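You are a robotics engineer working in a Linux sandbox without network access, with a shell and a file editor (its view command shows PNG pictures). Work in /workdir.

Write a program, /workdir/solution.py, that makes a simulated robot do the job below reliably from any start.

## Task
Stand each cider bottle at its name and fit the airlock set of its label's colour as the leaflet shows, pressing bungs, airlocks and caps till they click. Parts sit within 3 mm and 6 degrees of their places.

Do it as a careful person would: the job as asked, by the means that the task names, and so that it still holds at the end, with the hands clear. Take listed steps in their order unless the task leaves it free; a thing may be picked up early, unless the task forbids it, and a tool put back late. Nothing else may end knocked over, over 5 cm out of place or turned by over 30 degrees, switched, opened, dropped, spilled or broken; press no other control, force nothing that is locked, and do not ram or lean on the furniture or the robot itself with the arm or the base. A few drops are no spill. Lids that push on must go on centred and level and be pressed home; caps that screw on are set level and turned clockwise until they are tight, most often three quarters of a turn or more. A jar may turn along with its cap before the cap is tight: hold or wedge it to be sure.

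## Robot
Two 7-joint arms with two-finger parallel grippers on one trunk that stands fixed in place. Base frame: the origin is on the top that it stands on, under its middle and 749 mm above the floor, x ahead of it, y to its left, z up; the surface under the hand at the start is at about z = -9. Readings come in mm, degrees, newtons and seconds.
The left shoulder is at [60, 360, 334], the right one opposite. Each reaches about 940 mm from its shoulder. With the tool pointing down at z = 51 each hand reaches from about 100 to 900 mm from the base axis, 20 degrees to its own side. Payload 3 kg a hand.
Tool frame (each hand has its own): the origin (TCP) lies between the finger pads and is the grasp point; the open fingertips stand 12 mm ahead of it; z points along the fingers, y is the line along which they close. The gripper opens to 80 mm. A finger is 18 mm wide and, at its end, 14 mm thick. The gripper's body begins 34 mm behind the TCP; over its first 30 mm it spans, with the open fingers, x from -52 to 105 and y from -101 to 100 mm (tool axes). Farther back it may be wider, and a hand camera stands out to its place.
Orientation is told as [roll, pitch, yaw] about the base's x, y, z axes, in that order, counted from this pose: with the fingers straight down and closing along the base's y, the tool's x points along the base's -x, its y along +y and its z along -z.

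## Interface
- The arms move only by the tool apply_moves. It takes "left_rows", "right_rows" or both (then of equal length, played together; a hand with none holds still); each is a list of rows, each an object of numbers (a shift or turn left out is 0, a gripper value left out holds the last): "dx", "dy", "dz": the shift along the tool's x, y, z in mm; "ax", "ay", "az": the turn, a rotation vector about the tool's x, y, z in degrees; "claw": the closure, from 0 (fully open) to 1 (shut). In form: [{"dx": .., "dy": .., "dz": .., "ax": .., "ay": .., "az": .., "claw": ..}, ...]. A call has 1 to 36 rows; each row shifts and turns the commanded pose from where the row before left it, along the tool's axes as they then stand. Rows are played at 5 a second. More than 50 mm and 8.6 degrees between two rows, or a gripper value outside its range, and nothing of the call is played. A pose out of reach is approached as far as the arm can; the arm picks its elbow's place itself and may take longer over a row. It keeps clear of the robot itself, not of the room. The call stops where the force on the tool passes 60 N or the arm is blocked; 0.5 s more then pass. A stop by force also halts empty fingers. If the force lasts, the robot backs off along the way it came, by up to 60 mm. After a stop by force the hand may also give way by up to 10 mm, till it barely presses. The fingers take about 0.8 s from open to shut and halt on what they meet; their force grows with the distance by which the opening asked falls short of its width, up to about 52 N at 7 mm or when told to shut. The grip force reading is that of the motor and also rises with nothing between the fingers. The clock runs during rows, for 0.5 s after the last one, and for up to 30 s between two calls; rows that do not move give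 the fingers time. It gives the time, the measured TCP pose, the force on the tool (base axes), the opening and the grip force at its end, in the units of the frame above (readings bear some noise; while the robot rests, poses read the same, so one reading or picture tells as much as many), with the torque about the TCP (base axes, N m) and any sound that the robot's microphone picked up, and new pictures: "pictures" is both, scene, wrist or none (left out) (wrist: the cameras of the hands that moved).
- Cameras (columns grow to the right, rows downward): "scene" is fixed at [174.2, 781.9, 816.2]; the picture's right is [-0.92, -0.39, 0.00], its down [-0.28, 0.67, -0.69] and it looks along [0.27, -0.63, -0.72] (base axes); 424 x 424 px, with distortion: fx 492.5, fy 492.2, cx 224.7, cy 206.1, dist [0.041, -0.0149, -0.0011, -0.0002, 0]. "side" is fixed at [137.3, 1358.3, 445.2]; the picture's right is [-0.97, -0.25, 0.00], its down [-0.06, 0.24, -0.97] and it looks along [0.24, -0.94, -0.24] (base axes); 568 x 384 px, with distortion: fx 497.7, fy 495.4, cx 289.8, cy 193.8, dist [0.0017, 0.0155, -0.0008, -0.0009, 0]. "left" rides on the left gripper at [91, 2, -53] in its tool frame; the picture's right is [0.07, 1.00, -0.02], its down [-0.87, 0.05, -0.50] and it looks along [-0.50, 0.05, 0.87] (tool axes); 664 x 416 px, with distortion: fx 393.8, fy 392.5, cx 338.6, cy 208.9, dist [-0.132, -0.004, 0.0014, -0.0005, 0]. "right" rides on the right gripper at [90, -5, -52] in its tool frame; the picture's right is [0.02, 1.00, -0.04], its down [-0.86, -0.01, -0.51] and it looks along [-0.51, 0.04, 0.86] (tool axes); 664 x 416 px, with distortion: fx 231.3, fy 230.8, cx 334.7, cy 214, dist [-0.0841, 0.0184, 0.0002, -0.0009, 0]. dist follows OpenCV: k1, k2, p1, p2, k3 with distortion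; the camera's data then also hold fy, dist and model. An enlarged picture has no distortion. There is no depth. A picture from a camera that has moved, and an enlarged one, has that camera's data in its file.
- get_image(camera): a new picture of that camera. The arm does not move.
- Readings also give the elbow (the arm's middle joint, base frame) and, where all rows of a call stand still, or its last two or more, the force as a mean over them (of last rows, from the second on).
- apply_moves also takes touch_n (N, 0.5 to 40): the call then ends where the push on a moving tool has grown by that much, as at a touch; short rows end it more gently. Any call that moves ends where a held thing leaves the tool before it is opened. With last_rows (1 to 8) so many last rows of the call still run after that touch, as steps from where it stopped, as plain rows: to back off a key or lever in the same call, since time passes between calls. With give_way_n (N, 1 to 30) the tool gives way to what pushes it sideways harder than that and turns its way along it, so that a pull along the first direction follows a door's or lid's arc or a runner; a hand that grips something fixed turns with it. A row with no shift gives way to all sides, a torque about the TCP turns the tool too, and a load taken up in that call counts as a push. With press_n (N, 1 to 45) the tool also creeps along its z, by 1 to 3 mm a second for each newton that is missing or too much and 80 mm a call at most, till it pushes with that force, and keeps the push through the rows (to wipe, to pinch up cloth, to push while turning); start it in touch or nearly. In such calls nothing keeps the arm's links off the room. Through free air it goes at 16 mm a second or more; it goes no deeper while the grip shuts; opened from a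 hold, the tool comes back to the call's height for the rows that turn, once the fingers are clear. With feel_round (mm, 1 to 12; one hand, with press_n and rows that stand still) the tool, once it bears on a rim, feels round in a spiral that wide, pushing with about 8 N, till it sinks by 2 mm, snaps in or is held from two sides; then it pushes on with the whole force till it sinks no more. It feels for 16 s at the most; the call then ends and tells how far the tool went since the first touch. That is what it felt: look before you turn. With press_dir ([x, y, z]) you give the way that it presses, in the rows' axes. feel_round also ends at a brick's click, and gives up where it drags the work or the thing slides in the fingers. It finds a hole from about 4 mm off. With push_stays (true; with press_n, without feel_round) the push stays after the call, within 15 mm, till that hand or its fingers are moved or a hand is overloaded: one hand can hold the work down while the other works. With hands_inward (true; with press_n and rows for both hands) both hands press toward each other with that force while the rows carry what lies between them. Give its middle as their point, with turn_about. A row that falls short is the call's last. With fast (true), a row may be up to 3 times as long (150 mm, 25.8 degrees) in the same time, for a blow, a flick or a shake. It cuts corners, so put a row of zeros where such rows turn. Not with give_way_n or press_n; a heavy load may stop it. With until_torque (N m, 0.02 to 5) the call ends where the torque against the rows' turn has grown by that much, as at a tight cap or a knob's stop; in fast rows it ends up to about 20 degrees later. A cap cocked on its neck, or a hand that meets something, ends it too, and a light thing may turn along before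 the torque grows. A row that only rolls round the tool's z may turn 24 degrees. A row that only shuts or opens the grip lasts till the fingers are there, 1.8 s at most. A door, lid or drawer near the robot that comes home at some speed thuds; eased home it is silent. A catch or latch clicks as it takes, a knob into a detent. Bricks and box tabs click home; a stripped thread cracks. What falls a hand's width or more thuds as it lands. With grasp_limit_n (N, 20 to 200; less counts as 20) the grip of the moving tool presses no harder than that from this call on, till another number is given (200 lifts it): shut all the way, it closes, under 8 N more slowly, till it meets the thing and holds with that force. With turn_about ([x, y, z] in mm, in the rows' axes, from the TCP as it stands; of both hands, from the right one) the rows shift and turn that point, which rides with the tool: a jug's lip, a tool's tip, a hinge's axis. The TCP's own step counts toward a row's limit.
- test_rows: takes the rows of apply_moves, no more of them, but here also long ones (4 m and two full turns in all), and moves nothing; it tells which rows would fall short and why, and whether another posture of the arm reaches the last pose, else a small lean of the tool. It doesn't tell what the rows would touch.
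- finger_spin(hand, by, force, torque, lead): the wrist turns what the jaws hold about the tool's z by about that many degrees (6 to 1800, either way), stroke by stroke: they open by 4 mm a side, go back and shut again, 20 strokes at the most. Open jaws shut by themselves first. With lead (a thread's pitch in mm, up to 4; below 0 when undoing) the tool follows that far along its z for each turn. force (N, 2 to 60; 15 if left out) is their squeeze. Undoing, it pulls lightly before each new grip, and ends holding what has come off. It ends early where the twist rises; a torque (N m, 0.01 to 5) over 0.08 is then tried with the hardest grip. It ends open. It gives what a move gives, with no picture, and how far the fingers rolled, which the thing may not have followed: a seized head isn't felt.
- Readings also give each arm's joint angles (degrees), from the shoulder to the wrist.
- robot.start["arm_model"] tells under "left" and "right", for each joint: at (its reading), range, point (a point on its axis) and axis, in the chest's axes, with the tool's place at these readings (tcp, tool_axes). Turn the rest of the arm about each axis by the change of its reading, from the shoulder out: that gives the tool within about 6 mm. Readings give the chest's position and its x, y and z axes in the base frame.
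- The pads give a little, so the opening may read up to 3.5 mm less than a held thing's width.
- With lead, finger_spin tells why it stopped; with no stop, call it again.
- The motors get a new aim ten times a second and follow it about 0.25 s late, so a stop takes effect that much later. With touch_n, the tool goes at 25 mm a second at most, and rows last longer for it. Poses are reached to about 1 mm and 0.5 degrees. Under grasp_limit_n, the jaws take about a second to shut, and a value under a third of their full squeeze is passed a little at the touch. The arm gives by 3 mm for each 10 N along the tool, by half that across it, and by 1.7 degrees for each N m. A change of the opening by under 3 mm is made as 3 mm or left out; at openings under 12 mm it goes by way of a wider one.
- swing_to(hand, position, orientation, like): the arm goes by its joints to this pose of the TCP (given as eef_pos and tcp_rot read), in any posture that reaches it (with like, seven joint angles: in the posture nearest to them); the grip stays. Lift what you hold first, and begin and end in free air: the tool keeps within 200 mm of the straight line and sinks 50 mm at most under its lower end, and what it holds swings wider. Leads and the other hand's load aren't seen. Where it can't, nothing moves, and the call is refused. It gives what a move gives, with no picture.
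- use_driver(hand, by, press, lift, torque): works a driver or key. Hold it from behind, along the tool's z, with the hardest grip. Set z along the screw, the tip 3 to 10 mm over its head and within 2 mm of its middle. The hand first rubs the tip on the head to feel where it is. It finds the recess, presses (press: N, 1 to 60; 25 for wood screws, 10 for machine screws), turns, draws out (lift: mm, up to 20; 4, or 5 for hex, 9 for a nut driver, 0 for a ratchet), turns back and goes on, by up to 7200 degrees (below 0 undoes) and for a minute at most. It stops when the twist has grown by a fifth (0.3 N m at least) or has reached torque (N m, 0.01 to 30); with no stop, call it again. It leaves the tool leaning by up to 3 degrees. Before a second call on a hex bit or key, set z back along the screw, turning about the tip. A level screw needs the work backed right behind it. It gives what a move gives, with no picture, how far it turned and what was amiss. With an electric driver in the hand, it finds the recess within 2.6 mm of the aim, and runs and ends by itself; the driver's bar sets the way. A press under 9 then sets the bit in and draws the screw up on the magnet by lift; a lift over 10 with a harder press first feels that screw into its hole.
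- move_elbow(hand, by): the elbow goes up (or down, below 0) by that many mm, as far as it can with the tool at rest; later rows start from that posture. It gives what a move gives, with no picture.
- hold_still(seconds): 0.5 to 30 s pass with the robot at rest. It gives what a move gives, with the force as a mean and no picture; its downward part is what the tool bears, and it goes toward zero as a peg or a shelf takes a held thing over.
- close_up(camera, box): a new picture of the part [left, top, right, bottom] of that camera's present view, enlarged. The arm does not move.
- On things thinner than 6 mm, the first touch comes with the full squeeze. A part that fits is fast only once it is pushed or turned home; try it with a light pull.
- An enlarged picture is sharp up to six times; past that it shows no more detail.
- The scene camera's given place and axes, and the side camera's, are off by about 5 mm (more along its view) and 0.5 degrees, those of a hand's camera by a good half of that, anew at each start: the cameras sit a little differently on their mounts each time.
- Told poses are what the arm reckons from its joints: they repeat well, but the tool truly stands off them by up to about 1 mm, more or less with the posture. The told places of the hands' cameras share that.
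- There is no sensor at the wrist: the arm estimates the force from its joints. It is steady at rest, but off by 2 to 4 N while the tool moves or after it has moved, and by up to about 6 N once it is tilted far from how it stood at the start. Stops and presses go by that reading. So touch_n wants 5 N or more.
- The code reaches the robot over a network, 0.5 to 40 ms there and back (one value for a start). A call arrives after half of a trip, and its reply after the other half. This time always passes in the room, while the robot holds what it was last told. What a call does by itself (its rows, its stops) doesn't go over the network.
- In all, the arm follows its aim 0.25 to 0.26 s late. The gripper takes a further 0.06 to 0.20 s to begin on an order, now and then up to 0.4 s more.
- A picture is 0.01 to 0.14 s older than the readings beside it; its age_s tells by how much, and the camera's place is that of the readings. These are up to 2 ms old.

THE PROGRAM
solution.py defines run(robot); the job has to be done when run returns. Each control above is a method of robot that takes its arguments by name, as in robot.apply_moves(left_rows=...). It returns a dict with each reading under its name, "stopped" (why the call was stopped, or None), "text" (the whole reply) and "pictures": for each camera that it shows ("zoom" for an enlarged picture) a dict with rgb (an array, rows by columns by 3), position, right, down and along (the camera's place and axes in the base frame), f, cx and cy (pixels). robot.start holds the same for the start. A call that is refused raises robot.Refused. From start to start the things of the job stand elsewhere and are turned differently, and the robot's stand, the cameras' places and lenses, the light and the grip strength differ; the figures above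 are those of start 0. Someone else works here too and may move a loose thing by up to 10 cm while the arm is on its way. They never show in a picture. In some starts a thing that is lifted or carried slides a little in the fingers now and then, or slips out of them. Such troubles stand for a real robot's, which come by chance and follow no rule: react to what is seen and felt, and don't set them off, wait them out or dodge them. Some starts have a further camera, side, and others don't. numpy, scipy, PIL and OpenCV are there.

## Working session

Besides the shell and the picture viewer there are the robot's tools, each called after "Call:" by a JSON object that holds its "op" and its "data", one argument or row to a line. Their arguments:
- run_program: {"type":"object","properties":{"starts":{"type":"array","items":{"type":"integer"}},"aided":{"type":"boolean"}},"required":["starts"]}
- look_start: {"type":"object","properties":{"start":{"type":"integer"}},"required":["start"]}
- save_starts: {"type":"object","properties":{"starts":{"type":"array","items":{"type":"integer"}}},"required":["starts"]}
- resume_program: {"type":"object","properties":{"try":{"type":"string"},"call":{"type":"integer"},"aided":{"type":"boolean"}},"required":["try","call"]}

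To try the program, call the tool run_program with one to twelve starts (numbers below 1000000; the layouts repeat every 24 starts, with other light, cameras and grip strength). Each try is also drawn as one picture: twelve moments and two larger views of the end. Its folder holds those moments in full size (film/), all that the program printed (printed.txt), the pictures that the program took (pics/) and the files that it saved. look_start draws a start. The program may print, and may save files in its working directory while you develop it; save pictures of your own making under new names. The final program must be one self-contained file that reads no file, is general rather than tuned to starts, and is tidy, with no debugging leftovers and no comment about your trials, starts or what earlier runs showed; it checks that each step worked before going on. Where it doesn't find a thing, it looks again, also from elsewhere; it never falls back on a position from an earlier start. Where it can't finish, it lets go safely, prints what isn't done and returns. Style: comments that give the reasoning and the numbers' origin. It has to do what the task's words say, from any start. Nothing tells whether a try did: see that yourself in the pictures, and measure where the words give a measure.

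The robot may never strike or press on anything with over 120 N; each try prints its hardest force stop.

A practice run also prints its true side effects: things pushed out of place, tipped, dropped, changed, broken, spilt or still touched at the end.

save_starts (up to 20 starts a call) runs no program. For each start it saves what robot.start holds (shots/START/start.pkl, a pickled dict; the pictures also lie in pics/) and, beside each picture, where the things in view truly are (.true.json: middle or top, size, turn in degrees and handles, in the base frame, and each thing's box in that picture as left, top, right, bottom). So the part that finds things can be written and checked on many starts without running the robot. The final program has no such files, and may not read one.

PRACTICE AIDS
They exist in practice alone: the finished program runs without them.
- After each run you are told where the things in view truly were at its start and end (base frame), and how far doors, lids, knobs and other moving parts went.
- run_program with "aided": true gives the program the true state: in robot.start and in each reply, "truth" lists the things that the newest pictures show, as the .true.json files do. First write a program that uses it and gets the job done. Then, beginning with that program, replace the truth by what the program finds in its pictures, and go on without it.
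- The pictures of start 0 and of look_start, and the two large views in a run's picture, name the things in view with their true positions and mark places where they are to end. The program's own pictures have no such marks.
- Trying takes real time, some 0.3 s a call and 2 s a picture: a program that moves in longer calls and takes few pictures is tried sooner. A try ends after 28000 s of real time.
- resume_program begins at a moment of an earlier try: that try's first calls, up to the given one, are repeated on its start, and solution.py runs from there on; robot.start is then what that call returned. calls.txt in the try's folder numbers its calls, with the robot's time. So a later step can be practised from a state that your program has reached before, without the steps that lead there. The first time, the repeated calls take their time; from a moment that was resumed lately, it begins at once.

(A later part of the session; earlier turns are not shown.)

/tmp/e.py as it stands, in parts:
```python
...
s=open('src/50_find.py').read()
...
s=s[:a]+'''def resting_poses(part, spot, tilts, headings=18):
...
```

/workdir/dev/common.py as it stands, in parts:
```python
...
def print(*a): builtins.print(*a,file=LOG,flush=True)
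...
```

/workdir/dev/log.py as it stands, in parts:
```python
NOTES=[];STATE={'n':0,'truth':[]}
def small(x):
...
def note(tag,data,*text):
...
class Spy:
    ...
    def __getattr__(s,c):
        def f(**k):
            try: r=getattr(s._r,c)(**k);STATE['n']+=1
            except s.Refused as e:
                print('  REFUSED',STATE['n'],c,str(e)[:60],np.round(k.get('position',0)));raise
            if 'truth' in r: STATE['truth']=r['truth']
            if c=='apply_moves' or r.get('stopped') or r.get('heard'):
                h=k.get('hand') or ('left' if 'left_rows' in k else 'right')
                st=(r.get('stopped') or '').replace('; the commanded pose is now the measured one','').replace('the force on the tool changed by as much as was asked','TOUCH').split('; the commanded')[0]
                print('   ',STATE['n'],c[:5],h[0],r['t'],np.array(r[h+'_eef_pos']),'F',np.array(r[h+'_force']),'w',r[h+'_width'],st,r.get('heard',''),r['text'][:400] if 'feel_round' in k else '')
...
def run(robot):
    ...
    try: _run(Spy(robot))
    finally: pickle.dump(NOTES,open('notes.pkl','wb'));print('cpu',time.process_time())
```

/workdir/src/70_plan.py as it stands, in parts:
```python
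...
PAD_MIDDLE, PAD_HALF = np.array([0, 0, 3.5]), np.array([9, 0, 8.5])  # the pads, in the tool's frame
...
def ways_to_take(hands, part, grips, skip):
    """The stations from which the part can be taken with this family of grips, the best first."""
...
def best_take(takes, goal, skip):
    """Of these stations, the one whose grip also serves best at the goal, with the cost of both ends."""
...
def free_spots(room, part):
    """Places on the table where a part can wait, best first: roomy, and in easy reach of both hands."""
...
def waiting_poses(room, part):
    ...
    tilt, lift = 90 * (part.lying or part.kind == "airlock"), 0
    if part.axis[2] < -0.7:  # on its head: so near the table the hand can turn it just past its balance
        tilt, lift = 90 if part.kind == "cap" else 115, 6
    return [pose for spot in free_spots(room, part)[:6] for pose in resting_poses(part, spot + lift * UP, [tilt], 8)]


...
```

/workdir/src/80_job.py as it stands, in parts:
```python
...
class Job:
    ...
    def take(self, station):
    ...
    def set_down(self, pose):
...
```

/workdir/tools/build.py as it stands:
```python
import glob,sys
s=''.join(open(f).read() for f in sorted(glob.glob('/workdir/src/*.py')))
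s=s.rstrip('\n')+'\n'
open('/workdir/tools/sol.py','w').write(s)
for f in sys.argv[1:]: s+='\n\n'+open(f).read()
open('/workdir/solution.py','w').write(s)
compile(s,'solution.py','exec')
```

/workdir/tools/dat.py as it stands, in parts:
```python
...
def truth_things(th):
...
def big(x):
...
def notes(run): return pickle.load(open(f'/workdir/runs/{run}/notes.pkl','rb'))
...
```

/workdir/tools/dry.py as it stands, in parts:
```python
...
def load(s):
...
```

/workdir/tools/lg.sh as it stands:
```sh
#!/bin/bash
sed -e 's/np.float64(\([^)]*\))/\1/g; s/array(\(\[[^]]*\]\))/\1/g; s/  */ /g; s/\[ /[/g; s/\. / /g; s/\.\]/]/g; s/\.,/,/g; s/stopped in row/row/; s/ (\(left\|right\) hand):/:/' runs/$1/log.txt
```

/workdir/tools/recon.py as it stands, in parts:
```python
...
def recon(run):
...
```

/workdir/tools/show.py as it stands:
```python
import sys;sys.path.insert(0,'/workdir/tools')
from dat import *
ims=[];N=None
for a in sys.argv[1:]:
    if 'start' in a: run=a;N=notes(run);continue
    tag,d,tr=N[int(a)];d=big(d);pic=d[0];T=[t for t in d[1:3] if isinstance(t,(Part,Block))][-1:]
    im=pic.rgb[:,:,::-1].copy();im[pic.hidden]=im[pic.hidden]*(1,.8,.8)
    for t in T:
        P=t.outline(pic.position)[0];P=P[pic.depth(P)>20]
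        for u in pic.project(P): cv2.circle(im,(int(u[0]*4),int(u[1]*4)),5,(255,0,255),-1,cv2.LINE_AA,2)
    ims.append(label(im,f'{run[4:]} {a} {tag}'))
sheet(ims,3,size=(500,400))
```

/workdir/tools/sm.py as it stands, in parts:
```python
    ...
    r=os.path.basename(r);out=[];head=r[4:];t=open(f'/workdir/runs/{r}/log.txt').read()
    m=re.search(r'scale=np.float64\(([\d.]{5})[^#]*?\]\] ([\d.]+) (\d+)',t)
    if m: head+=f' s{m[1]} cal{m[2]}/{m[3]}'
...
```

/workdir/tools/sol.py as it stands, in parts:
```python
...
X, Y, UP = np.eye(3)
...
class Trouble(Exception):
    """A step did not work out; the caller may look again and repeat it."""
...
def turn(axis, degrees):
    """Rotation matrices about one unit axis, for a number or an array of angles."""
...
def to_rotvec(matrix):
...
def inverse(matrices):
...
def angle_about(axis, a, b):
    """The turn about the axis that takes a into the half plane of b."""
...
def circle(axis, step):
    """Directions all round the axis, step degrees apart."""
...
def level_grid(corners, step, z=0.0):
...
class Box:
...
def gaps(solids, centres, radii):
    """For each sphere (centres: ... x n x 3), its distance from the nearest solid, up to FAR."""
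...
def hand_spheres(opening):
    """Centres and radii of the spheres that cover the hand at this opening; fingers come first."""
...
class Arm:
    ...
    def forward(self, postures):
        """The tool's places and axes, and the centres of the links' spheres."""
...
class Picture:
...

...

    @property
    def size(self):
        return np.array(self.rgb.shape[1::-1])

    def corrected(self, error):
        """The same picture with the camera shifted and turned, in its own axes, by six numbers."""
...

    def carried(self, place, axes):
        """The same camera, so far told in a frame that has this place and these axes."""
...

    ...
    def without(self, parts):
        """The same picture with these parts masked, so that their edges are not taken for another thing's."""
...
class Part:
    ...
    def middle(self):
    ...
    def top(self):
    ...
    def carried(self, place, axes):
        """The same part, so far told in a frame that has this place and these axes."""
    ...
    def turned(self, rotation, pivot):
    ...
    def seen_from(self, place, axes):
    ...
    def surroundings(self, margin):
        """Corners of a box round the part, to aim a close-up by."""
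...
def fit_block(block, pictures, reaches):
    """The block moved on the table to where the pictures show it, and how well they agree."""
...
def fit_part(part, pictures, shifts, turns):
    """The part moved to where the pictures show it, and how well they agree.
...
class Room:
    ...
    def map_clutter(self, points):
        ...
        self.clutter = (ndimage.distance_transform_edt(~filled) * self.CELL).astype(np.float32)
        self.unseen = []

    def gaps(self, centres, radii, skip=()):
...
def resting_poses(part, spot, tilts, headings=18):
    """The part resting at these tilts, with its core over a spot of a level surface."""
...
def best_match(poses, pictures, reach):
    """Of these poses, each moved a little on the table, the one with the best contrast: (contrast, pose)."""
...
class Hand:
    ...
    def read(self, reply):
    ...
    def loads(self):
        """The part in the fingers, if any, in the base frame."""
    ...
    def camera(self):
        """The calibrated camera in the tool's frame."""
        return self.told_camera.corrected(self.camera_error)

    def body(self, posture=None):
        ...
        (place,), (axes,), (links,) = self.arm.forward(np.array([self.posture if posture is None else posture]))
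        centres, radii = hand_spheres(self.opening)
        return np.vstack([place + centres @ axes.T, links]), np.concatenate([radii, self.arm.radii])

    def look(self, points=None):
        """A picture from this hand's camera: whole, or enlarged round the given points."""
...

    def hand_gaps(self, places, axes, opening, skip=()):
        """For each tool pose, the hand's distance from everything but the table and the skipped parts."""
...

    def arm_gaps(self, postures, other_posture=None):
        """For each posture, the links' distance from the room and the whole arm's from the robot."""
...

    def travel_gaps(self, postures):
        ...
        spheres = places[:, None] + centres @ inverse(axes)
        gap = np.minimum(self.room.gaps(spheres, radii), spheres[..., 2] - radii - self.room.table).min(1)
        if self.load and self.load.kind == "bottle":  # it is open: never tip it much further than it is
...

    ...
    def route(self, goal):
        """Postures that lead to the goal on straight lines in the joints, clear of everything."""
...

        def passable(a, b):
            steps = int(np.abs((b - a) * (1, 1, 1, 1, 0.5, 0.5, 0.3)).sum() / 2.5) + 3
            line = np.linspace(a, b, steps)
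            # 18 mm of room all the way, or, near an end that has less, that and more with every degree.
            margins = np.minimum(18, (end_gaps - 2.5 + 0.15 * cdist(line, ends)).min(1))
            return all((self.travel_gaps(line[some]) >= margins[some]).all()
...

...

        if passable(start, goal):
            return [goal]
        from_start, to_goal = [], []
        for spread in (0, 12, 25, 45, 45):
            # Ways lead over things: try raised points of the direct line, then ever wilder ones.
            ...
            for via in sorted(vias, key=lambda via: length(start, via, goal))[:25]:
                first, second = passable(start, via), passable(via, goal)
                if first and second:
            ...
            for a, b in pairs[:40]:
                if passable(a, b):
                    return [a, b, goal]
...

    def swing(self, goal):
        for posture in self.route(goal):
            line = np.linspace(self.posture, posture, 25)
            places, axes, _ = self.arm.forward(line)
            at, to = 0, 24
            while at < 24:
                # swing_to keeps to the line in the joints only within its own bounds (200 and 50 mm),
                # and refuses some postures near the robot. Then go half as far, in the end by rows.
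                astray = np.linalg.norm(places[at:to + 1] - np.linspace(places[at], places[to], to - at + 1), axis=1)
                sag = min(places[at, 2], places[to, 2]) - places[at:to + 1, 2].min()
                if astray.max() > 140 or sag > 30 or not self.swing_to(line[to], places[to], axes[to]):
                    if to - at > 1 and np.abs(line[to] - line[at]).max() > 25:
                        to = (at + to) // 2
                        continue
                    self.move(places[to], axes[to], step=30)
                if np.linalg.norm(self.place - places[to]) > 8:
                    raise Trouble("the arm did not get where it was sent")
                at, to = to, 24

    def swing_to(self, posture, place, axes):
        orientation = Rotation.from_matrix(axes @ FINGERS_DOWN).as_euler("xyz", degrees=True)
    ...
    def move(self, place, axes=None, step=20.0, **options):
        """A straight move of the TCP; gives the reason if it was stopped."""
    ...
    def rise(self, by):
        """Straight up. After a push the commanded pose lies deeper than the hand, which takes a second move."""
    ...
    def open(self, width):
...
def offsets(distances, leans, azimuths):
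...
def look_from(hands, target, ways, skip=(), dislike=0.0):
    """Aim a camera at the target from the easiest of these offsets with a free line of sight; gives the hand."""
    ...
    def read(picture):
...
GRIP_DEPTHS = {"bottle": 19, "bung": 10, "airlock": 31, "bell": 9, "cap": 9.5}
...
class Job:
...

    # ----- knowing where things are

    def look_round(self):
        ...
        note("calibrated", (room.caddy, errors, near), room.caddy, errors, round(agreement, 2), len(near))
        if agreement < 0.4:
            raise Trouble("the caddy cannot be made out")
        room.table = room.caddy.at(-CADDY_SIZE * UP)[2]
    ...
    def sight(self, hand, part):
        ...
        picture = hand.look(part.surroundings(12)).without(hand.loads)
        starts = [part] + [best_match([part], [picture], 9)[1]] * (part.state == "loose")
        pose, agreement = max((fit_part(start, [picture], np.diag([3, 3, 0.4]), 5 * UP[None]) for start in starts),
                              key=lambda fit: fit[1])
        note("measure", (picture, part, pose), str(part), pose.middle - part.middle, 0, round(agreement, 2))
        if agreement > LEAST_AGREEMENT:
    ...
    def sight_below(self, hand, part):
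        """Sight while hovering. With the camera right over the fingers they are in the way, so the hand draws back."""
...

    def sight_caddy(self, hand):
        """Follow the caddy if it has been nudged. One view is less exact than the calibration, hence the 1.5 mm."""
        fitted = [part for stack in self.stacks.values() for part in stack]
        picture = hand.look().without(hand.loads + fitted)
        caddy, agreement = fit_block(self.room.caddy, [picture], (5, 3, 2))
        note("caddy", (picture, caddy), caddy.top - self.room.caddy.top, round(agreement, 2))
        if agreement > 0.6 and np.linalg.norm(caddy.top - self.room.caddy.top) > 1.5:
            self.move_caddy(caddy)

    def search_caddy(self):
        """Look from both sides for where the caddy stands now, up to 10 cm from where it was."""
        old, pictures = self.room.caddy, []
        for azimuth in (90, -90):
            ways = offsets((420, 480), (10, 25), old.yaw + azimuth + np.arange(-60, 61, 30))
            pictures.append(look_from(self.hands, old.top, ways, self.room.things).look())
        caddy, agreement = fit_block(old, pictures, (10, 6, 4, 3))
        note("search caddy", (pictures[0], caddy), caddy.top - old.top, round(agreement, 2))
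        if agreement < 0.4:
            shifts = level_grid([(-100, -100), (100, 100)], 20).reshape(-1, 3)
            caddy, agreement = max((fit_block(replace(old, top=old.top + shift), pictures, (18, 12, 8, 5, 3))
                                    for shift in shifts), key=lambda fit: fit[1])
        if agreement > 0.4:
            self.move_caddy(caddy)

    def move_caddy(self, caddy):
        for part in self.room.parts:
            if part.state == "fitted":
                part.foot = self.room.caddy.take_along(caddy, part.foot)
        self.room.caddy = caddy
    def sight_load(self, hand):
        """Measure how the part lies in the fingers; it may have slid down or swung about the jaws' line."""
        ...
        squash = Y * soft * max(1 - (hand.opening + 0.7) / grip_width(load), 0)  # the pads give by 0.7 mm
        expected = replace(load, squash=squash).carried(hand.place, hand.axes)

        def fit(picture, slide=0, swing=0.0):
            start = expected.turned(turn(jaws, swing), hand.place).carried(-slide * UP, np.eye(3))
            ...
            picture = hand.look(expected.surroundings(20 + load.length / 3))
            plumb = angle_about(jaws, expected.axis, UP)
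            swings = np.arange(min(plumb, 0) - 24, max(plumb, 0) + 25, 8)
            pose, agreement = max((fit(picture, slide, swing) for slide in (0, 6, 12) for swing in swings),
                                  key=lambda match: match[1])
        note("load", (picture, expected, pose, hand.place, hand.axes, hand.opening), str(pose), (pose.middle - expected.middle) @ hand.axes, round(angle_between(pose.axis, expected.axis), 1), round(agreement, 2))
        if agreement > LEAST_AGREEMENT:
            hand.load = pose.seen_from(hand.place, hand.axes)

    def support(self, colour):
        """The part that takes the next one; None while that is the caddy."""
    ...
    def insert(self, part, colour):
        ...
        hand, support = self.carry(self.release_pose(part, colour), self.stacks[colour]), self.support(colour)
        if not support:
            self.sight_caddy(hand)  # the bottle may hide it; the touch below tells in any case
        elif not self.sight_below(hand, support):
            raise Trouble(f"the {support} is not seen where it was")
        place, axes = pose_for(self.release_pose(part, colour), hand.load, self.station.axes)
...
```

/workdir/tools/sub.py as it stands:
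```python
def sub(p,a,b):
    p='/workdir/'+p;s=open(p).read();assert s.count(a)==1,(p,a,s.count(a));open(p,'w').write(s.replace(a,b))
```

```bash
cd /workdir && python3 - <<'E'
import sys;sys.path.insert(0,'tools')
from sub import sub
sub('dev/log.py',"            if 'truth' in r: STATE['truth']=r['truth']\n","""            if 'truth' in r: STATE['truth']=r['truth']
            CALLS.append((STATE['n'],c,k,{a:b for a,b in r.items() if a not in('pictures','text','truth')},t0-STATE.get('cpu',t0)));STATE['cpu']=time.process_time()
""")
sub('dev/log.py',"            try: r=getattr","            t0=time.process_time()\n            try: r=getattr")
sub('dev/log.py',"NOTES=[];","NOTES=[];CALLS=[];")
sub('dev/log.py',"finally: pickle.dump(NOTES","finally: pickle.dump(CALLS,open('calls.pkl','wb'));pickle.dump(NOTES")
E
cat > dev/exp4.py <<'E'
def _run(robot):
    J=Job(robot);L,R=J.hands;J.room.unseen=[];J.room.table=-10
    def sw(h,q):
        q=np.array(q,float);P,A,_=h.arm.forward(np.linspace(h.posture,q,30));q0=h.posture;t0=CALLS[-1][3]['t'] if CALLS else 0
        ok=h.swing_to(q,P[-1],A[-1]);print(ok,(h.posture-q0).round(),'dist',round(np.linalg.norm(P[-1]-P[0])),'arc',round(np.linalg.norm(np.diff(P,axis=0),axis=1).sum()),'rot',round(np.linalg.norm(to_rotvec(A[0].T@A[-1]))),'dt',round(CALLS[-1][3]['t']-t0,1))
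    sw(R,R.parked);q=np.array([0,-20,0,120,0,80,0.]);sw(L,q)
    for j,d in((6,5),(6,20),(6,80),(6,-156),(0,20),(0,60),(4,80),(5,40),(3,-30)):
        sw(L,q+d*np.eye(7)[j]);sw(L,q)
    a=np.array([58.5, 38.4, 7.5, 104.8, -20.9, 76.9, -12.2]);b=np.array([10.0, -18.1, -6.9, 151.3, 8.8, 94.3, -168.7])
    sw(L,a);sw(L,b);sw(L,(a+b)/2);sw(L,a);sw(L,np.append(b[:6],-12.2));print(robot.swing_to(hand='left',position=[400,300,400],orientation=[0,0,0])['text'][-300:])
E
python3 tools/build.py dev/common.py dev/log.py dev/exp4.py
```

```text
(no output)
```

Call:
{"op": "run_program", "data": {
  "starts": [10],
  "aided": true
}}

```text
start 10: the program ran to its end; ended at 60 s after 26 calls; force stops 0; side effects: none; picture: runs/028_start10/film.png
truly, at the start (base frame, mm): bottle caddy middle [283.0, 214.0, 10.0], turned -88.0 degrees; apple cider bottle middle [440.0, 336.0, 67.0], turned 16.0 degrees; airlock bell middle [130.0, -89.0, 11.0], turned -17.0 degrees; pear cider bottle middle [308.0, 418.0, 67.0], turned -6.0 degrees; airlock bell middle [422.0, 225.0, 11.0], turned 83.0 degrees; cherry cider bottle middle [311.0, 599.0, 67.0], turned -38.0 degrees; airlock bell middle [467.0, 140.0, 11.0], turned 165.0 degrees; green bung middle [377.0, 331.0, 7.0], turned -48.0 degrees; green airlock middle [561.0, -226.0, 10.0], turned -56.0 degrees; green airlock cap middle [119.0, -221.0, 0.0], turned 84.0 degrees; yellow bung middle [118.0, 50.0, 7.0], turned -167.0 degrees; yellow airlock middle [458.0, -47.0, 43.0], turned -50.0 degrees; yellow airlock cap middle [232.0, -87.0, 0.0], turned -81.0 degrees; red bung middle [307.0, 20.0, 7.0], turned 63.0 degrees; red airlock middle [494.0, -101.0, 43.0], turned -168.0 degrees; red airlock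 cap middle [396.0, -186.0, 0.0], turned 22.0 degrees
truly, at the end (base frame, mm): bottle caddy middle [283.0, 214.0, 10.0], turned -88.0 degrees; apple cider bottle middle [440.0, 336.0, 67.0], turned 16.0 degrees; airlock bell middle [130.0, -89.0, 11.0], turned -17.0 degrees; pear cider bottle middle [308.0, 418.0, 67.0], turned -6.0 degrees; airlock bell middle [422.0, 225.0, 11.0], turned 83.0 degrees; cherry cider bottle middle [311.0, 599.0, 67.0], turned -38.0 degrees; airlock bell middle [467.0, 140.0, 11.0], turned 165.0 degrees; green bung middle [377.0, 331.0, 7.0], turned -48.0 degrees; green airlock middle [561.0, -226.0, 10.0], turned -56.0 degrees; green airlock cap middle [119.0, -221.0, 0.0], turned 84.0 degrees; yellow bung middle [118.0, 50.0, 7.0], turned -167.0 degrees; yellow airlock middle [458.0, -47.0, 43.0], turned -50.0 degrees; yellow airlock cap middle [232.0, -87.0, 0.0], turned -81.0 degrees; red bung middle [307.0, 20.0, 7.0], turned 63.0 degrees; red airlock middle [494.0, -101.0, 43.0], turned -168.0 degrees; red airlock cap middle [396.0, -186.0, 0.0], turned 22.0 degrees
```

```bash
cd /workdir && tools/lg.sh 028_start10 | sed 's/-0 /0 /g' | awk 'NR<4 || NR>21 || NR%2==0'
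```

```text
#0 start 
True [-68 -39 -12 12 -3 26 -20] dist 719 arc 799 rot 60 dt 3.5
True [8 -12 -1 -18 0 30 7] dist 205 arc 207 rot 0 dt 1.3
True [-1 0 1 0 0 0 5] dist 0 arc 0 rot 5 dt 0.9
True [0 0 0 0 0 0 20] dist 1 arc 1 rot 20 dt 1.2
True [-3 0 3 0 1 0 80] dist 0 arc 0 rot 80 dt 2.6
True [0 0 0 0 0 0 -156] dist 0 arc 0 rot 156 dt 4.3
True [21 0 -1 0 0 0 0] dist 156 arc 157 rot 20 dt 1.4
True [58 0 2 0 1 0 -0] dist 450 arc 471 rot 60 dt 3.0
True [1 0 -1 0 80 0 0] dist 243 arc 264 rot 80 dt 2.6
True [0 0 0 0 0 40 0] dist 154 arc 157 rot 40 dt 1.6
True [0 0 0 -31 0 0 0] dist 269 arc 272 rot 30 dt 1.5
True [60 58 6 -15 -21 -3 -12] dist 623 arc 669 rot 97 dt 3.1
True [-47 -56 -15 46 29 18 -156] dist 432 arc 479 rot 114 dt 4.3
True [22 28 10 -23 -15 -8 78] dist 188 arc 195 rot 68 dt 2.6
True [26 28 6 -23 -15 -9 78] dist 279 arc 286 rot 58 dt 2.5
True [-49 -57 -14 47 30 18 0] dist 432 arc 479 rot 85 dt 2.3
[0.5, -1.0, -0.4]
right_wrist_torque: [0.15, 0.11, 0.0]
right_width: 80.1
right_grip_force: 0.0
right_joint angles: [-49.1, -25.7, -8.7, 125.1, -3.9, 80.2, 3.8]
right_elbow: [9.1, -320.0, 653.9]
chest position: [0.1, -0.0, 334.1]
chest axes: [[1.0, 0.0001, 0.0], [-0.0001, 1.0, 0.0], [0.0, 0.0, 1.0]]
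cpu 0.446338651
```

```bash
cd /workdir && cat > dev/exp4.py <<'E'
def _run(robot):
    robot.start["pictures"]={n:robot.get_image(camera=n)["pictures"][n] for n in("left","right")}
    J=Job(robot);L,R=J.hands;J.room.unseen=[];J.room.table=-10
    a=np.array([58.5, 38.4, 7.5, 104.8, -20.9, 76.9, -12.2]);b=np.array([10.0, -18.1, -6.9, 151.3, 8.8, 94.3, -168.7])
    for q in np.linspace(a,b,11)[1:]:
        P,A,_=L.arm.forward(q[None]);ok=L.swing_to(q,P[0],A[0])
        print(ok,L.place,(L.posture-q).round(),[(t['centre'],t.get('tilt')) for t in robot.get_image(camera='scene')['truth'] if 'cherry' in t['name']])
E
python3 tools/build.py dev/common.py dev/log.py dev/exp4.py
```

```text
(no output)
```

Call:
{"op": "resume_program", "data": {
  "try": "023_start10",
  "call": 438,
  "aided": true
}}

```text
start 10: the program ran to its end; ended at 581 s after 22 calls; force stops 0; side effects: al apple lock is still touched; picture: runs/029_start10/film.png
truly, at the start (base frame, mm): bottle caddy middle [283.0, 214.0, 10.0], turned -88.0 degrees; apple cider bottle middle [440.0, 336.0, 67.0], turned 16.0 degrees; airlock bell middle [130.0, -89.0, 11.0], turned -17.0 degrees; pear cider bottle middle [308.0, 418.0, 67.0], turned -6.0 degrees; airlock bell middle [422.0, 225.0, 11.0], turned 83.0 degrees; cherry cider bottle middle [311.0, 599.0, 67.0], turned -38.0 degrees; airlock bell middle [467.0, 140.0, 11.0], turned 165.0 degrees; green bung middle [377.0, 331.0, 7.0], turned -48.0 degrees; green airlock middle [561.0, -226.0, 10.0], turned -56.0 degrees; green airlock cap middle [119.0, -221.0, 0.0], turned 84.0 degrees; yellow bung middle [118.0, 50.0, 7.0], turned -167.0 degrees; yellow airlock middle [458.0, -47.0, 43.0], turned -50.0 degrees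; yellow airlock cap middle [232.0, -87.0, 0.0], turned -81.0 degrees; red bung middle [307.0, 20.0, 7.0], turned 63.0 degrees; red airlock middle [494.0, -101.0, 43.0], turned -168.0 degrees; red airlock cap middle [396.0, -186.0, 0.0], turned 22.0 degrees
truly, at the end (base frame, mm): bottle caddy middle [284.0, 214.0, 10.0], turned -88.0 degrees; apple cider bottle middle [280.0, 312.0, 75.0], turned 87.0 degrees; airlock bell middle [130.0, -89.0, 11.0], turned -17.0 degrees; pear cider bottle middle [282.0, 214.0, 75.0], turned 64.0 degrees; airlock bell middle [422.0, 225.0, 11.0], turned 83.0 degrees; cherry cider bottle middle [287.0, 118.0, 75.0], turned -128.0 degrees; green bung middle [280.0, 312.0, 147.0], turned -109.0 degrees; green airlock middle [281.0, 311.0, 229.0], turned 98.0 degrees; green airlock cap middle [119.0, -221.0, 0.0], turned 84.0 degrees; yellow bung middle [282.0, 214.0, 147.0], turned 158.0 degrees; yellow airlock middle [282.0, 214.0, 179.0], turned -43.0 degrees; yellow airlock cap middle [232.0, -87.0, 0.0], turned -81.0 degrees; red bung middle [287.0, 118.0, 147.0], turned -25.0 degrees; red airlock middle [287.0, 118.0, 179.0], turned -67.0 degrees; red airlock cap middle [396.0, -186.0, 0.0], turned 22.0 degrees; leaflet middle [633.0, 280.0, 124.0], turned -82.0 degrees
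```

```bash
cd /workdir && tools/lg.sh 029_start10 | sed 's/-0 /0 /g'
```

```text
#0 start 
True [345.7 -27.5 91.8] [0 0 0 0 0 0 0] [([287.0, 118.0, 75.0], 0)]
True [368.1 21 120.3] [-2 0 2 0 -1 0 1] [([287.0, 118.0, 75.0], 0)]
True [380.6 69.9 146.2] [-2 0 2 0 -1 0 0] [([287.0, 118.0, 75.0], 0)]
True [385.4 118.6 169.3] [-3 0 3 0 0 0 0] [([287.0, 118.0, 75.0], 0)]
True [381 164.3 189.5] [-3 0 3 0 0 0 0] [([287.0, 118.0, 75.0], 0)]
True [370.1 206.4 207.7] [-3 0 3 0 0 0 0] [([287.0, 118.0, 75.0], 0)]
True [354 242 223.7] [-1 0 1 0 0 0 0] [([287.0, 118.0, 75.0], 0)]
True [332 272 236.2] [1 0 -1 0 0 0 0] [([287.0, 118.0, 75.0], 0)]
True [308 294.8 246.8] [3 0 -3 0 0 0 0] [([287.0, 118.0, 75.0], 0)]
True [282.6 311 255.1] [0 0 0 0 0 0 0] [([287.0, 118.0, 75.0], 0)]
cpu 0.491121864
```

```bash
cd /workdir && grep -h " caddy \[" runs/023_*/log.txt runs/020_*/log.txt | grep -v search | awk '{print $NF}' | sort | tr '\n' ' '; echo; grep -h " caddy \[" runs/023_*/log.txt | grep -v search | sed 's/.*\[\(.*\)\].*/\1/' | awk '{printf "%.1f ", sqrt($1*$1+$2*$2)}'; python3 - <<'E'
import sys,glob;sys.path.insert(0,'tools')
from dat import *
print()
for r in sorted(glob.glob('runs/023_*')+glob.glob('runs/020_*')):
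    N=notes(r[5:]);S=N[0][2];seen=set()
    for i,(tag,d,tr) in enumerate(N):
        if tag=='load': seen.add(big(d[1]).kind)
        for t in tr:
            o=[s for s in S if s['name']==t['name']]
            k=t['name'].split()[-1]
            if o and k not in seen and t['name'] not in seen:
                dd=min((np.subtract(t['centre'],s['centre']) for s in o),key=np.linalg.norm)
                if np.linalg.norm(dd)>8: print(r[5:],i,tag,N[i-1][0],t['name'],dd);seen.add(t['name'])
for r in('023_start0','023_start13'):
    N=notes(r);c,e,near=big([n for n in N if n[0]=='calibrated'][0][1]);C=truth_things(N[0][2])[0]
    print(r,[(round(float(fit_block(C,[p],(5,3,2))[1]),1),int(p.position[2])) for n,p in near])
E
```

```text
0.0 0.0 0.87 0.9 0.91 0.92 0.94 0.94 0.94 0.95 0.97 0.97 0.97 0.97 0.97 0.98 0.98 0.98 0.98 0.98 0.98 0.99 0.99 0.99 0.99 0.99 0.99 0.99 0.99 1.0 1.0 1.0 1.0 1.0 1.0 1.0 1.0 1.0 1.0 1.0 1.0 1.0 1.0 1.0 1.0 1.0 1.0 1.0 1.0 1.0 1.0 1.0 1.0 1.0 1.0 1.0 1.0 1.0 1.0 1.0 1.0 1.0 1.0 1.0 1.0 
0.8 1.6 1.2 0.5 0.7 0.6 0.5 0.2 0.4 0.4 0.0 0.2 0.0 0.1 0.3 0.1 0.1 0.4 0.2 0.6 0.1 0.3 0.2 0.4 0.4 0.7 0.0 0.2 0.1 0.5 0.4 0.4 0.5 0.2 1.4 0.4 
023_start0 2 calibrated survey bottle caddy [-52.  55.   0.]
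023_start13 2 calibrated survey bottle caddy [ 16. -54.   0.]
023_start23 59 measure plan airlock bell [ 40. -33.   0.]
023_start3 52 measure plan yellow airlock [66. 20.  0.]
023_start0 [(1.0, 273), (1.0, 174), (1.0, 273), (0.2, 174), (0.3, 211), (0.2, 212), (0.3, 211), (0.3, 273), (0.1, 174), (0.1, 273), (0.0, 173), (0.1, 212), (0.1, 212), (0.1, 212)]
023_start13 [(0.4, 279), (0.1, 180), (0.2, 280), (0.1, 180), (0.2, 218), (0.2, 218), (0.2, 218), (0.1, 218), (0.2, 280), (0.1, 180), (0.2, 280), (0.2, 180), (0.3, 218), (0.1, 218), (0.1, 218), (0.2, 218)]
```

```bash
cd /workdir && tools/lg.sh 023_start3 | grep -B5 -A5 "no clear way" | cut -c1-130 | grep -v "^ [0-9]* apply.*TOUCH"; python3 tools/show.py 023_start1 88 89 90 023_start12 58 62 87
```

```text
 464 apply l 654.2 [285.8 181.4 282.3] F [0.6 3.7 1 ] w 32.9 
#91 measure white bell [-1.3 0.3 0.1] 0 0.88 | err [-0.6 0.1 0.2] prior [0.7 -0.2 0.1] tilt 0
#92 done white bell home 
#93 plan white bell right 4.4 0 None 
 468 apply r 661.5 [270 -723.8 464.1] F [0.7 0.6 -0.7] w 32.5 
Setback with the white bell: there is no clear way for the arm.
#94 plan white bell left 5.6 0 None 
 470 apply l 665.4 [270.3 723.4 463.8] F [-0.7 0.8 0.7] w 32.9 
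Setback with the white bell: there is no clear way for the arm.
#95 plan white bell right 7.2 -27 None 
 472 apply r 669.0 [269.9 -723.8 464.1] F [0.7 0.7 -0.7] w 32.5 
#96 measure white bell [-0.4 0.1 0 ] 0 0.96 | err [-0.4 0.1 -0.5] prior [0 0 -0.6] tilt 0
 478 apply r 679.4 [189.5 38 84.6] F [0.3 1.3 -1.9] w 32.5 
 479 apply r 681.9 [188.7 37.9 35.3] F [-0.8 0.6 0 ] w 32.5 
```

View /workdir/view/a.png

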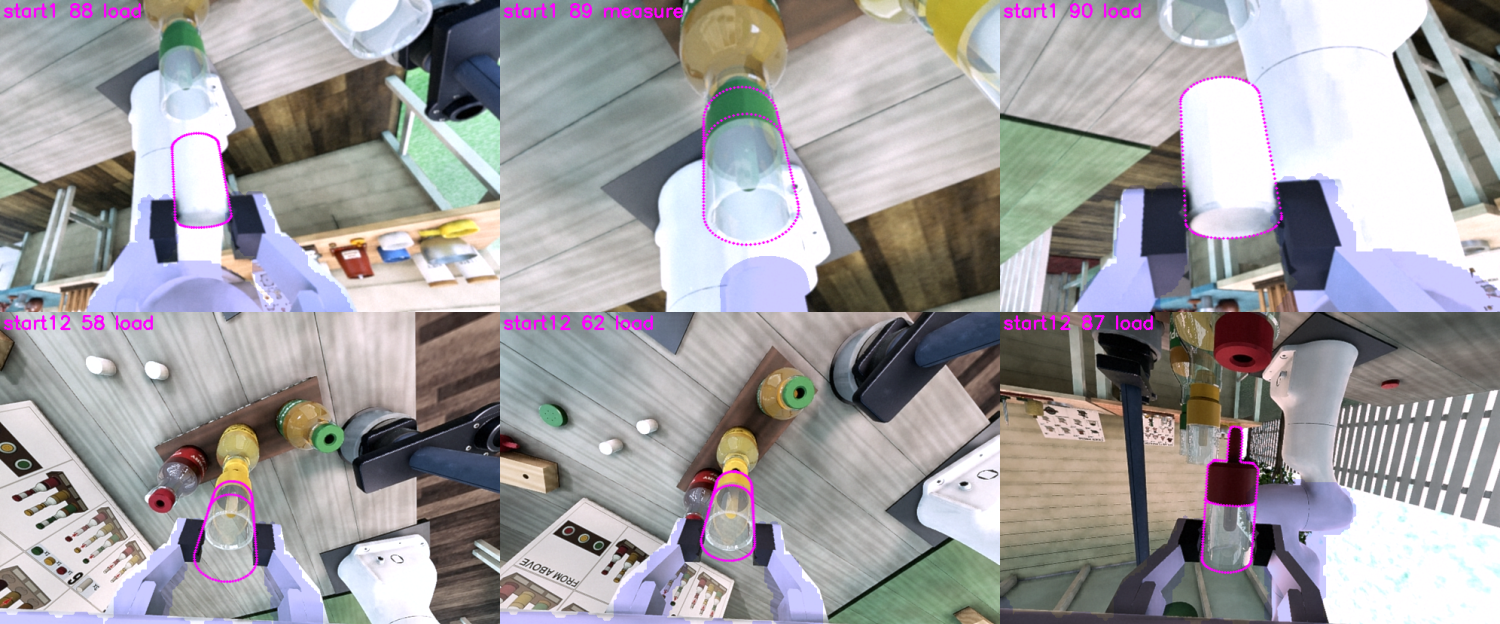

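```bash
cd /workdir && cat > /tmp/e.py <<'E'
import sys;sys.path.insert(0,'tools')
from sub import sub
def between(f,a,b,new):
    s=open(f).read();i=s.index(a);j=s.index(b,i);open(f,'w').write(s[:i]+new+s[j:])
H='src/60_hand.py';J='src/80_job.py';R='src/45_room.py'
between(H,'    def hand_gaps','    def arm_gaps','''    def spheres(self, places, axes):
        """For each tool pose, the centres of the spheres of hand and load; and their radii."""
        centres, radii = hand_spheres(self.opening)
        if self.load:
            centres, radii = (np.concatenate(pair) for pair in zip((centres, radii), self.load.spheres()))
        return places[:, None] + centres @ inverse(axes), radii

''')
between(H,'''        centres, radii = hand_spheres(self.opening)
        if self.load:
            centres, radii = (np.concatenate(pair) for pair in zip((centres, radii), self.load.spheres()))
        spheres =''','        gap = np.minimum(self.room.gaps(spheres','        spheres, radii = self.spheres(places, axes)\n')
sub(H,'def passable(a, b):','def passable(a, b, margin):')
sub(H,'''# 18 mm of room all the way, or, near an end that has less, that and more with every degree.
            margins = np.minimum(18,''','''# The margin all the way or, near an end that has less room, that and more with every degree.
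            margins = np.minimum(margin,''')
sub(H,'if passable(start, goal):','if passable(start, goal, 20):')
sub(H,'for spread in (0, 12, 25, 45, 45):','for spread, margin in ((0, 20), (12, 20), (25, 20), (45, 20), (0, 9), (25, 9), (45, 9)):')
sub(H,'passable(start, via), passable(via, goal)','passable(start, via, margin), passable(via, goal, margin)')
sub(H,'if passable(a, b):','if passable(a, b, margin):')
between(H,'    def swing(self, goal)','    def swing_to','''    def swing(self, goal):
        for posture in self.route(goal):
            line = np.linspace(self.posture, posture, 80)
            places, axes, _ = self.arm.forward(line)
            spheres, radii = self.spheres(places, axes)
            steps = np.linalg.norm(np.diff(spheres, axis=0), axis=-1).max(1)
            room = np.minimum(self.room.gaps(spheres, radii + 80) + 80, spheres[..., 2] - radii - self.room.table).min(1)
            at = 0
            while at < len(steps):
                # swing_to does not keep to a given line, so no leg is much longer than the room round it is wide.
                longest = np.maximum(2.5 * np.minimum.accumulate(room[at:])[1:], 70)
                at += max(np.sum(np.cumsum(steps[at:]) < longest), 1)
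                if not self.swing_to(line[at], places[at], axes[at]):  # it refuses some poses near the robot
                    self.move(places[at], axes[at])
                if np.linalg.norm(self.place - places[at]) > 8:
                    raise Trouble("the arm did not get where it was sent")

''')
sub(R,'''        self.unseen = []
''','''        # The cameras see up to about 350 mm. What reaches that far ahead of the robot is a wall, and goes on.
        tall = points[(points[:, 2] > self.table + 330) & (points[:, 0] > 600), :2].astype(np.float32)
        self.unseen = []
        if len(tall) > 200:
            dx, dy, x, y = cv2.fitLine(tall, cv2.DIST_L1, 0, 0.01, 0.01).ravel()
            axes = np.column_stack([(dx, dy, 0), (-dy, dx, 0), UP])
            self.unseen = [Box(np.array([x, y, 0]), axes, np.array([2000.0, 35, 1500]))]
''')
sub(J,'''        if agreement < 0.4:
            raise Trouble("the caddy cannot be made out")''','''        if agreement < 0.85:  # it is 0.98 or more unless the caddy has moved between the views
            raise Trouble("the views of the caddy do not agree")''')
sub(J,'''        starts = [part] + [best_match([part], [picture], 9)[1]] * (part.state == "loose")
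        pose, agreement = max((fit_part(start, [picture], np.diag([3, 3, 0.4]), 5 * UP[None]) for start in starts),
                              key=lambda fit: fit[1])
''','''        starts = [part] + [replace(part, foot=part.foot + shift) for shift in 7 * circle(UP, 60)]
        pose, agreement = best_fit(starts, [picture], np.diag([3, 3, 0.4]), 5 * UP[None])
''')
between(J,'        def fit(picture, slide=0','        note("load"','''        plumb = angle_about(jaws, expected.axis, UP)
        for margin, swings in ((12, []), (20 + load.length / 3, np.arange(min(plumb, 0) - 24, max(plumb, 0) + 25, 8))):
            starts = [expected.turned(turn(jaws, swing), hand.place).carried(-slide * UP, np.eye(3))
                      for swing in (0.0, *swings) for slide in np.arange(0, GRIP_DEPTHS[load.kind], 6)]
            picture = hand.look(np.vstack([start.surroundings(12) for start in starts]))
            pose, agreement = best_fit(starts, [picture], np.diag([1.5, 0.6, 2]) @ hand.axes.T, 3 * jaws[None])
            if agreement > 0.75:
                break
''')
sub(J,'for margin, swings in ((12, []), (20 + load.length / 3, np.arange(min(plumb, 0) - 24, max(plumb, 0) + 25, 8))):','for swings in ([], np.arange(min(plumb, 0) - 24, max(plumb, 0) + 25, 8)):')
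sub(J,'.carried(hand.place, hand.axes)\n\n        plumb','.carried(hand.place, hand.axes)\n        plumb')
open('src/40_fit.py','a').write('''

def best_fit(starts, pictures, shifts, turns):
    """The best of the fits from several poses. The first is the expected one, which the others must clearly beat."""
    first, *others = fits = [fit_part(start, pictures, shifts, turns) for start in starts]
    best = max(fits, key=lambda fit: fit[1])
    return best if best[1] > first[1] + 0.05 else first
'''.replace('first, *others = fits','fits').replace('first[1] + 0.05 else first','fits[0][1] + 0.05 else fits[0]'))
between(J,'    def sight_caddy','    def move_caddy','''    def sight_caddy(self, hand):
        """Follow the caddy if it has been nudged; gives whether it is there."""
        picture = hand.look().without(hand.loads + self.fitted)
        caddy, agreement = fit_block(self.room.caddy, [picture], (5, 3, 2))
        note("caddy", (picture, caddy), caddy.top - self.room.caddy.top, round(agreement, 2))
        if agreement > 0.75 and np.linalg.norm(caddy.top - self.room.caddy.top) > 1.5:  # one view's error
            self.move_caddy(caddy)
        return agreement > 0.75

    def search_caddy(self):
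        """Look from both sides for where the caddy stands now, up to 10 cm from where it was."""
        old, pictures = self.room.caddy, []
        for azimuth in (90, -90):
            ways = offsets((420, 480), (10, 25), old.yaw + azimuth + np.arange(-60, 61, 30))
            pictures.append(look_from(self.hands, old.top, ways, self.room.things).look().without(self.fitted))
        caddy, agreement = fit_block(old, pictures, (10, 6, 4, 3))
        if agreement < 0.85:
            shifts = level_grid([(-100, -100), (100, 100)], 20).reshape(-1, 3)
            caddy, agreement = max((fit_block(replace(old, top=old.top + shift), pictures, (18, 12, 8, 5, 3))
                                    for shift in shifts), key=lambda fit: fit[1])
        note("search caddy", (pictures[0], caddy), caddy.top - old.top, round(agreement, 2))
        if agreement > 0.6 and np.linalg.norm(caddy.top - old.top) > 1.5:
            self.move_caddy(caddy)

''')
sub(J,'''        for part in self.room.parts:
            if part.state == "fitted":
                part.foot = self''','''        for part in self.fitted:
            part.foot = self''')
sub(J,'''    # ----- knowing where''','''    @property
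    def fitted(self):
        return [part for stack in self.stacks.values() for part in stack]

    # ----- knowing where''')
sub(J,'''        if not support:
            self.sight_caddy(hand)  # the bottle may hide it; the touch below tells in any case
        elif not self.sight_below(hand, support):
            raise Trouble(f"the {support} is not seen where it was")''','''        if not (self.sight_below(hand, support) if support else self.sight_caddy(hand)):
            raise Trouble(f"the {support or 'caddy'} is not seen where it was")''')
open('tools/sub.py','a').write('''
def between(f,a,b,new):
    s=open(f).read();i=s.index(a);j=s.index(b,i);open(f,'w').write(s[:i]+new+s[j:])
''')
E
python3 /tmp/e.py && python3 tools/build.py dev/common.py dev/log.py && cat > /tmp/t.py <<'E'
import sys,glob;sys.path.insert(0,'tools')
from recon import *
import sol
sol.note=lambda tag,d,*t: out.append((d,t))
class H: pass
E=[]
for r in sorted(glob.glob('runs/023_*')):
    N=notes(r[5:])
    for i,(tag,d,tr) in enumerate(N):
        if tag=='load' and d[1][1]['kind'] in('airlock','bottle','bell'):
            pic,ex,old,pl,ax,op=big(d);h=H();h.place,h.axes,h.opening=pl,ax,op;h.load=ex.seen_from(pl,ax);h.look=lambda p:pic;out=[]
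            Job.sight_load(None,h);new=out[0][0][2];T=[q for q in truth_things(tr+[t for t in N[0][2] if 'caddy' in t['name']])[1] if str(q)==str(ex)]
            if not T: continue
            q=min(T,key=lambda q:np.linalg.norm(q.middle-ex.middle));e=[np.linalg.norm(p.middle-q.middle) for p in(ex,old,new)];E.append(e)
            if max(e)>3.5: print(r[9:],i,ex,np.round(e,1),out[0][1][-2:])
print(np.median(E,0),len(E))
for r in sorted(glob.glob('runs/023_*')):
    b=recon(r[5:])[0].unseen[0];print(round(b.middle[0]-b.middle[1]*b.axes[0,0]/b.axes[1,0]),round(np.degrees(np.arctan(b.axes[0,0]/b.axes[1,0]))),end='; ')
E
python3 /tmp/t.py | sed 's/np.float64//g'
```

```text
start1 90 white bell [3.5 2.3 2.3] ((1.4), (0.75))
start12 58 yellow airlock [26.9 21.6  2. ] ((1.8), (0.76))
start12 62 yellow airlock [22.   9.1  3.6] ((0.8), (0.81))
start12 63 yellow airlock [8.6 2.1 2.1] ((4.4), (0.76))
start12 64 yellow airlock [ 2.1  0.9 29.3] ((27.8), (0.77))
start12 87 red airlock [14.7  1.9  1.9] ((6.6), (0.7))
[0.92 0.9  0.92] 136
931 16; 919 6; 910 -7; 910 2; 902 2; 931 -11; 921 14; 931 14; 921 9; 918 3; 928 9; 916 1; 
```

```bash
cd /workdir && cat > /tmp/e.py <<'E'
import sys;sys.path.insert(0,'tools')
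from sub import *
J='src/80_job.py';P='src/70_plan.py'
sub(J,'''        plumb = angle_about''','''        depth = min((load.top - PAD_MIDDLE) @ load.axis + np.abs(load.axis) @ PAD_HALF, GRIP_DEPTHS[load.kind])
        plumb = angle_about''')
sub(J,'np.arange(0, GRIP_DEPTHS[load.kind], 6)','np.arange(0, max(depth - 2, 1), 6)')
sub(P,'''    if part.axis[2] < -0.7:  # on its head: so near the table the hand can turn it just past its balance
        tilt, lift = 90 if part.kind == "cap" else 115, 6''','''    if part.axis[2] < -0.7:  # on its head: so near the table the hand can only turn it just past its balance
        tilt, lift = (75, 30) if part.kind == "cap" else (115, 6)''')
E
python3 /tmp/e.py; cat > dev/exp5.py <<'E'
_fetch=Job.fetch;DONE=set()
def fetch(J,p,colour):
    room=J.room;mode=int(abs(STATE0['c'][0]))%3
    if p.kind not in DONE and (mode==0 or sum(q.kind==p.kind for q in J.fitted)==1):
        DONE.add(p.kind)
        if mode<2:
            tilt,lift={'bottle':[(45,2),(60,2)],'bung':[(60,6),(100,40)],'airlock':[(20,30),(60,40)],'bell':[(65,6),(50,20)],'cap':[(105,30),(100,40)]}[p.kind][mode]
            takes=ways_to_take(J.hands,p,table_grips,[])
            st,pose=min(((best_take(takes,q,[]),q) for sp in free_spots(room,p)[:3] for q in resting_poses(p,sp+lift*UP,[tilt],8)),key=lambda x:x[0].cost)
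            print('Setback SAB: tip',p,tilt,round(st.cost,1))
            if st.cost==np.inf: return _fetch(J,p,colour)
            J.take(st);J.set_down(pose)
        else:
            _fetch(J,p,colour);h=J.station.hand;h.rise(25);h.open(h.opening+12);print('Setback SAB: drop',p);p.foot,h.load=h.loads[0].foot,None
        p.state='missing';raise Trouble('sabotage')
    return _fetch(J,p,colour)
Job.fetch=fetch
STATE0={};_run0=_run
def _run(robot):
    STATE0['c']=[t for t in robot.start['truth'] if 'caddy' in t['name']][0]['centre'];_run0(robot)
E
python3 tools/build.py dev/common.py dev/log.py dev/exp5.py; python3 - <<'E'
import sys;sys.path.insert(0,'/workdir/tools')
from dry import *
print({s:int(abs(load(s)[0].caddy.top[0]))%3 for s in range(24) if s!=4})
E
```

```text
{0: 0, 1: 1, 2: 1, 3: 1, 5: 2, 6: 1, 7: 1, 8: 1, 9: 1, 10: 1, 11: 0, 12: 2, 13: 2, 14: 1, 15: 1, 16: 0, 17: 2, 18: 1, 19: 0, 20: 2, 21: 1, 22: 1, 23: 1}
```

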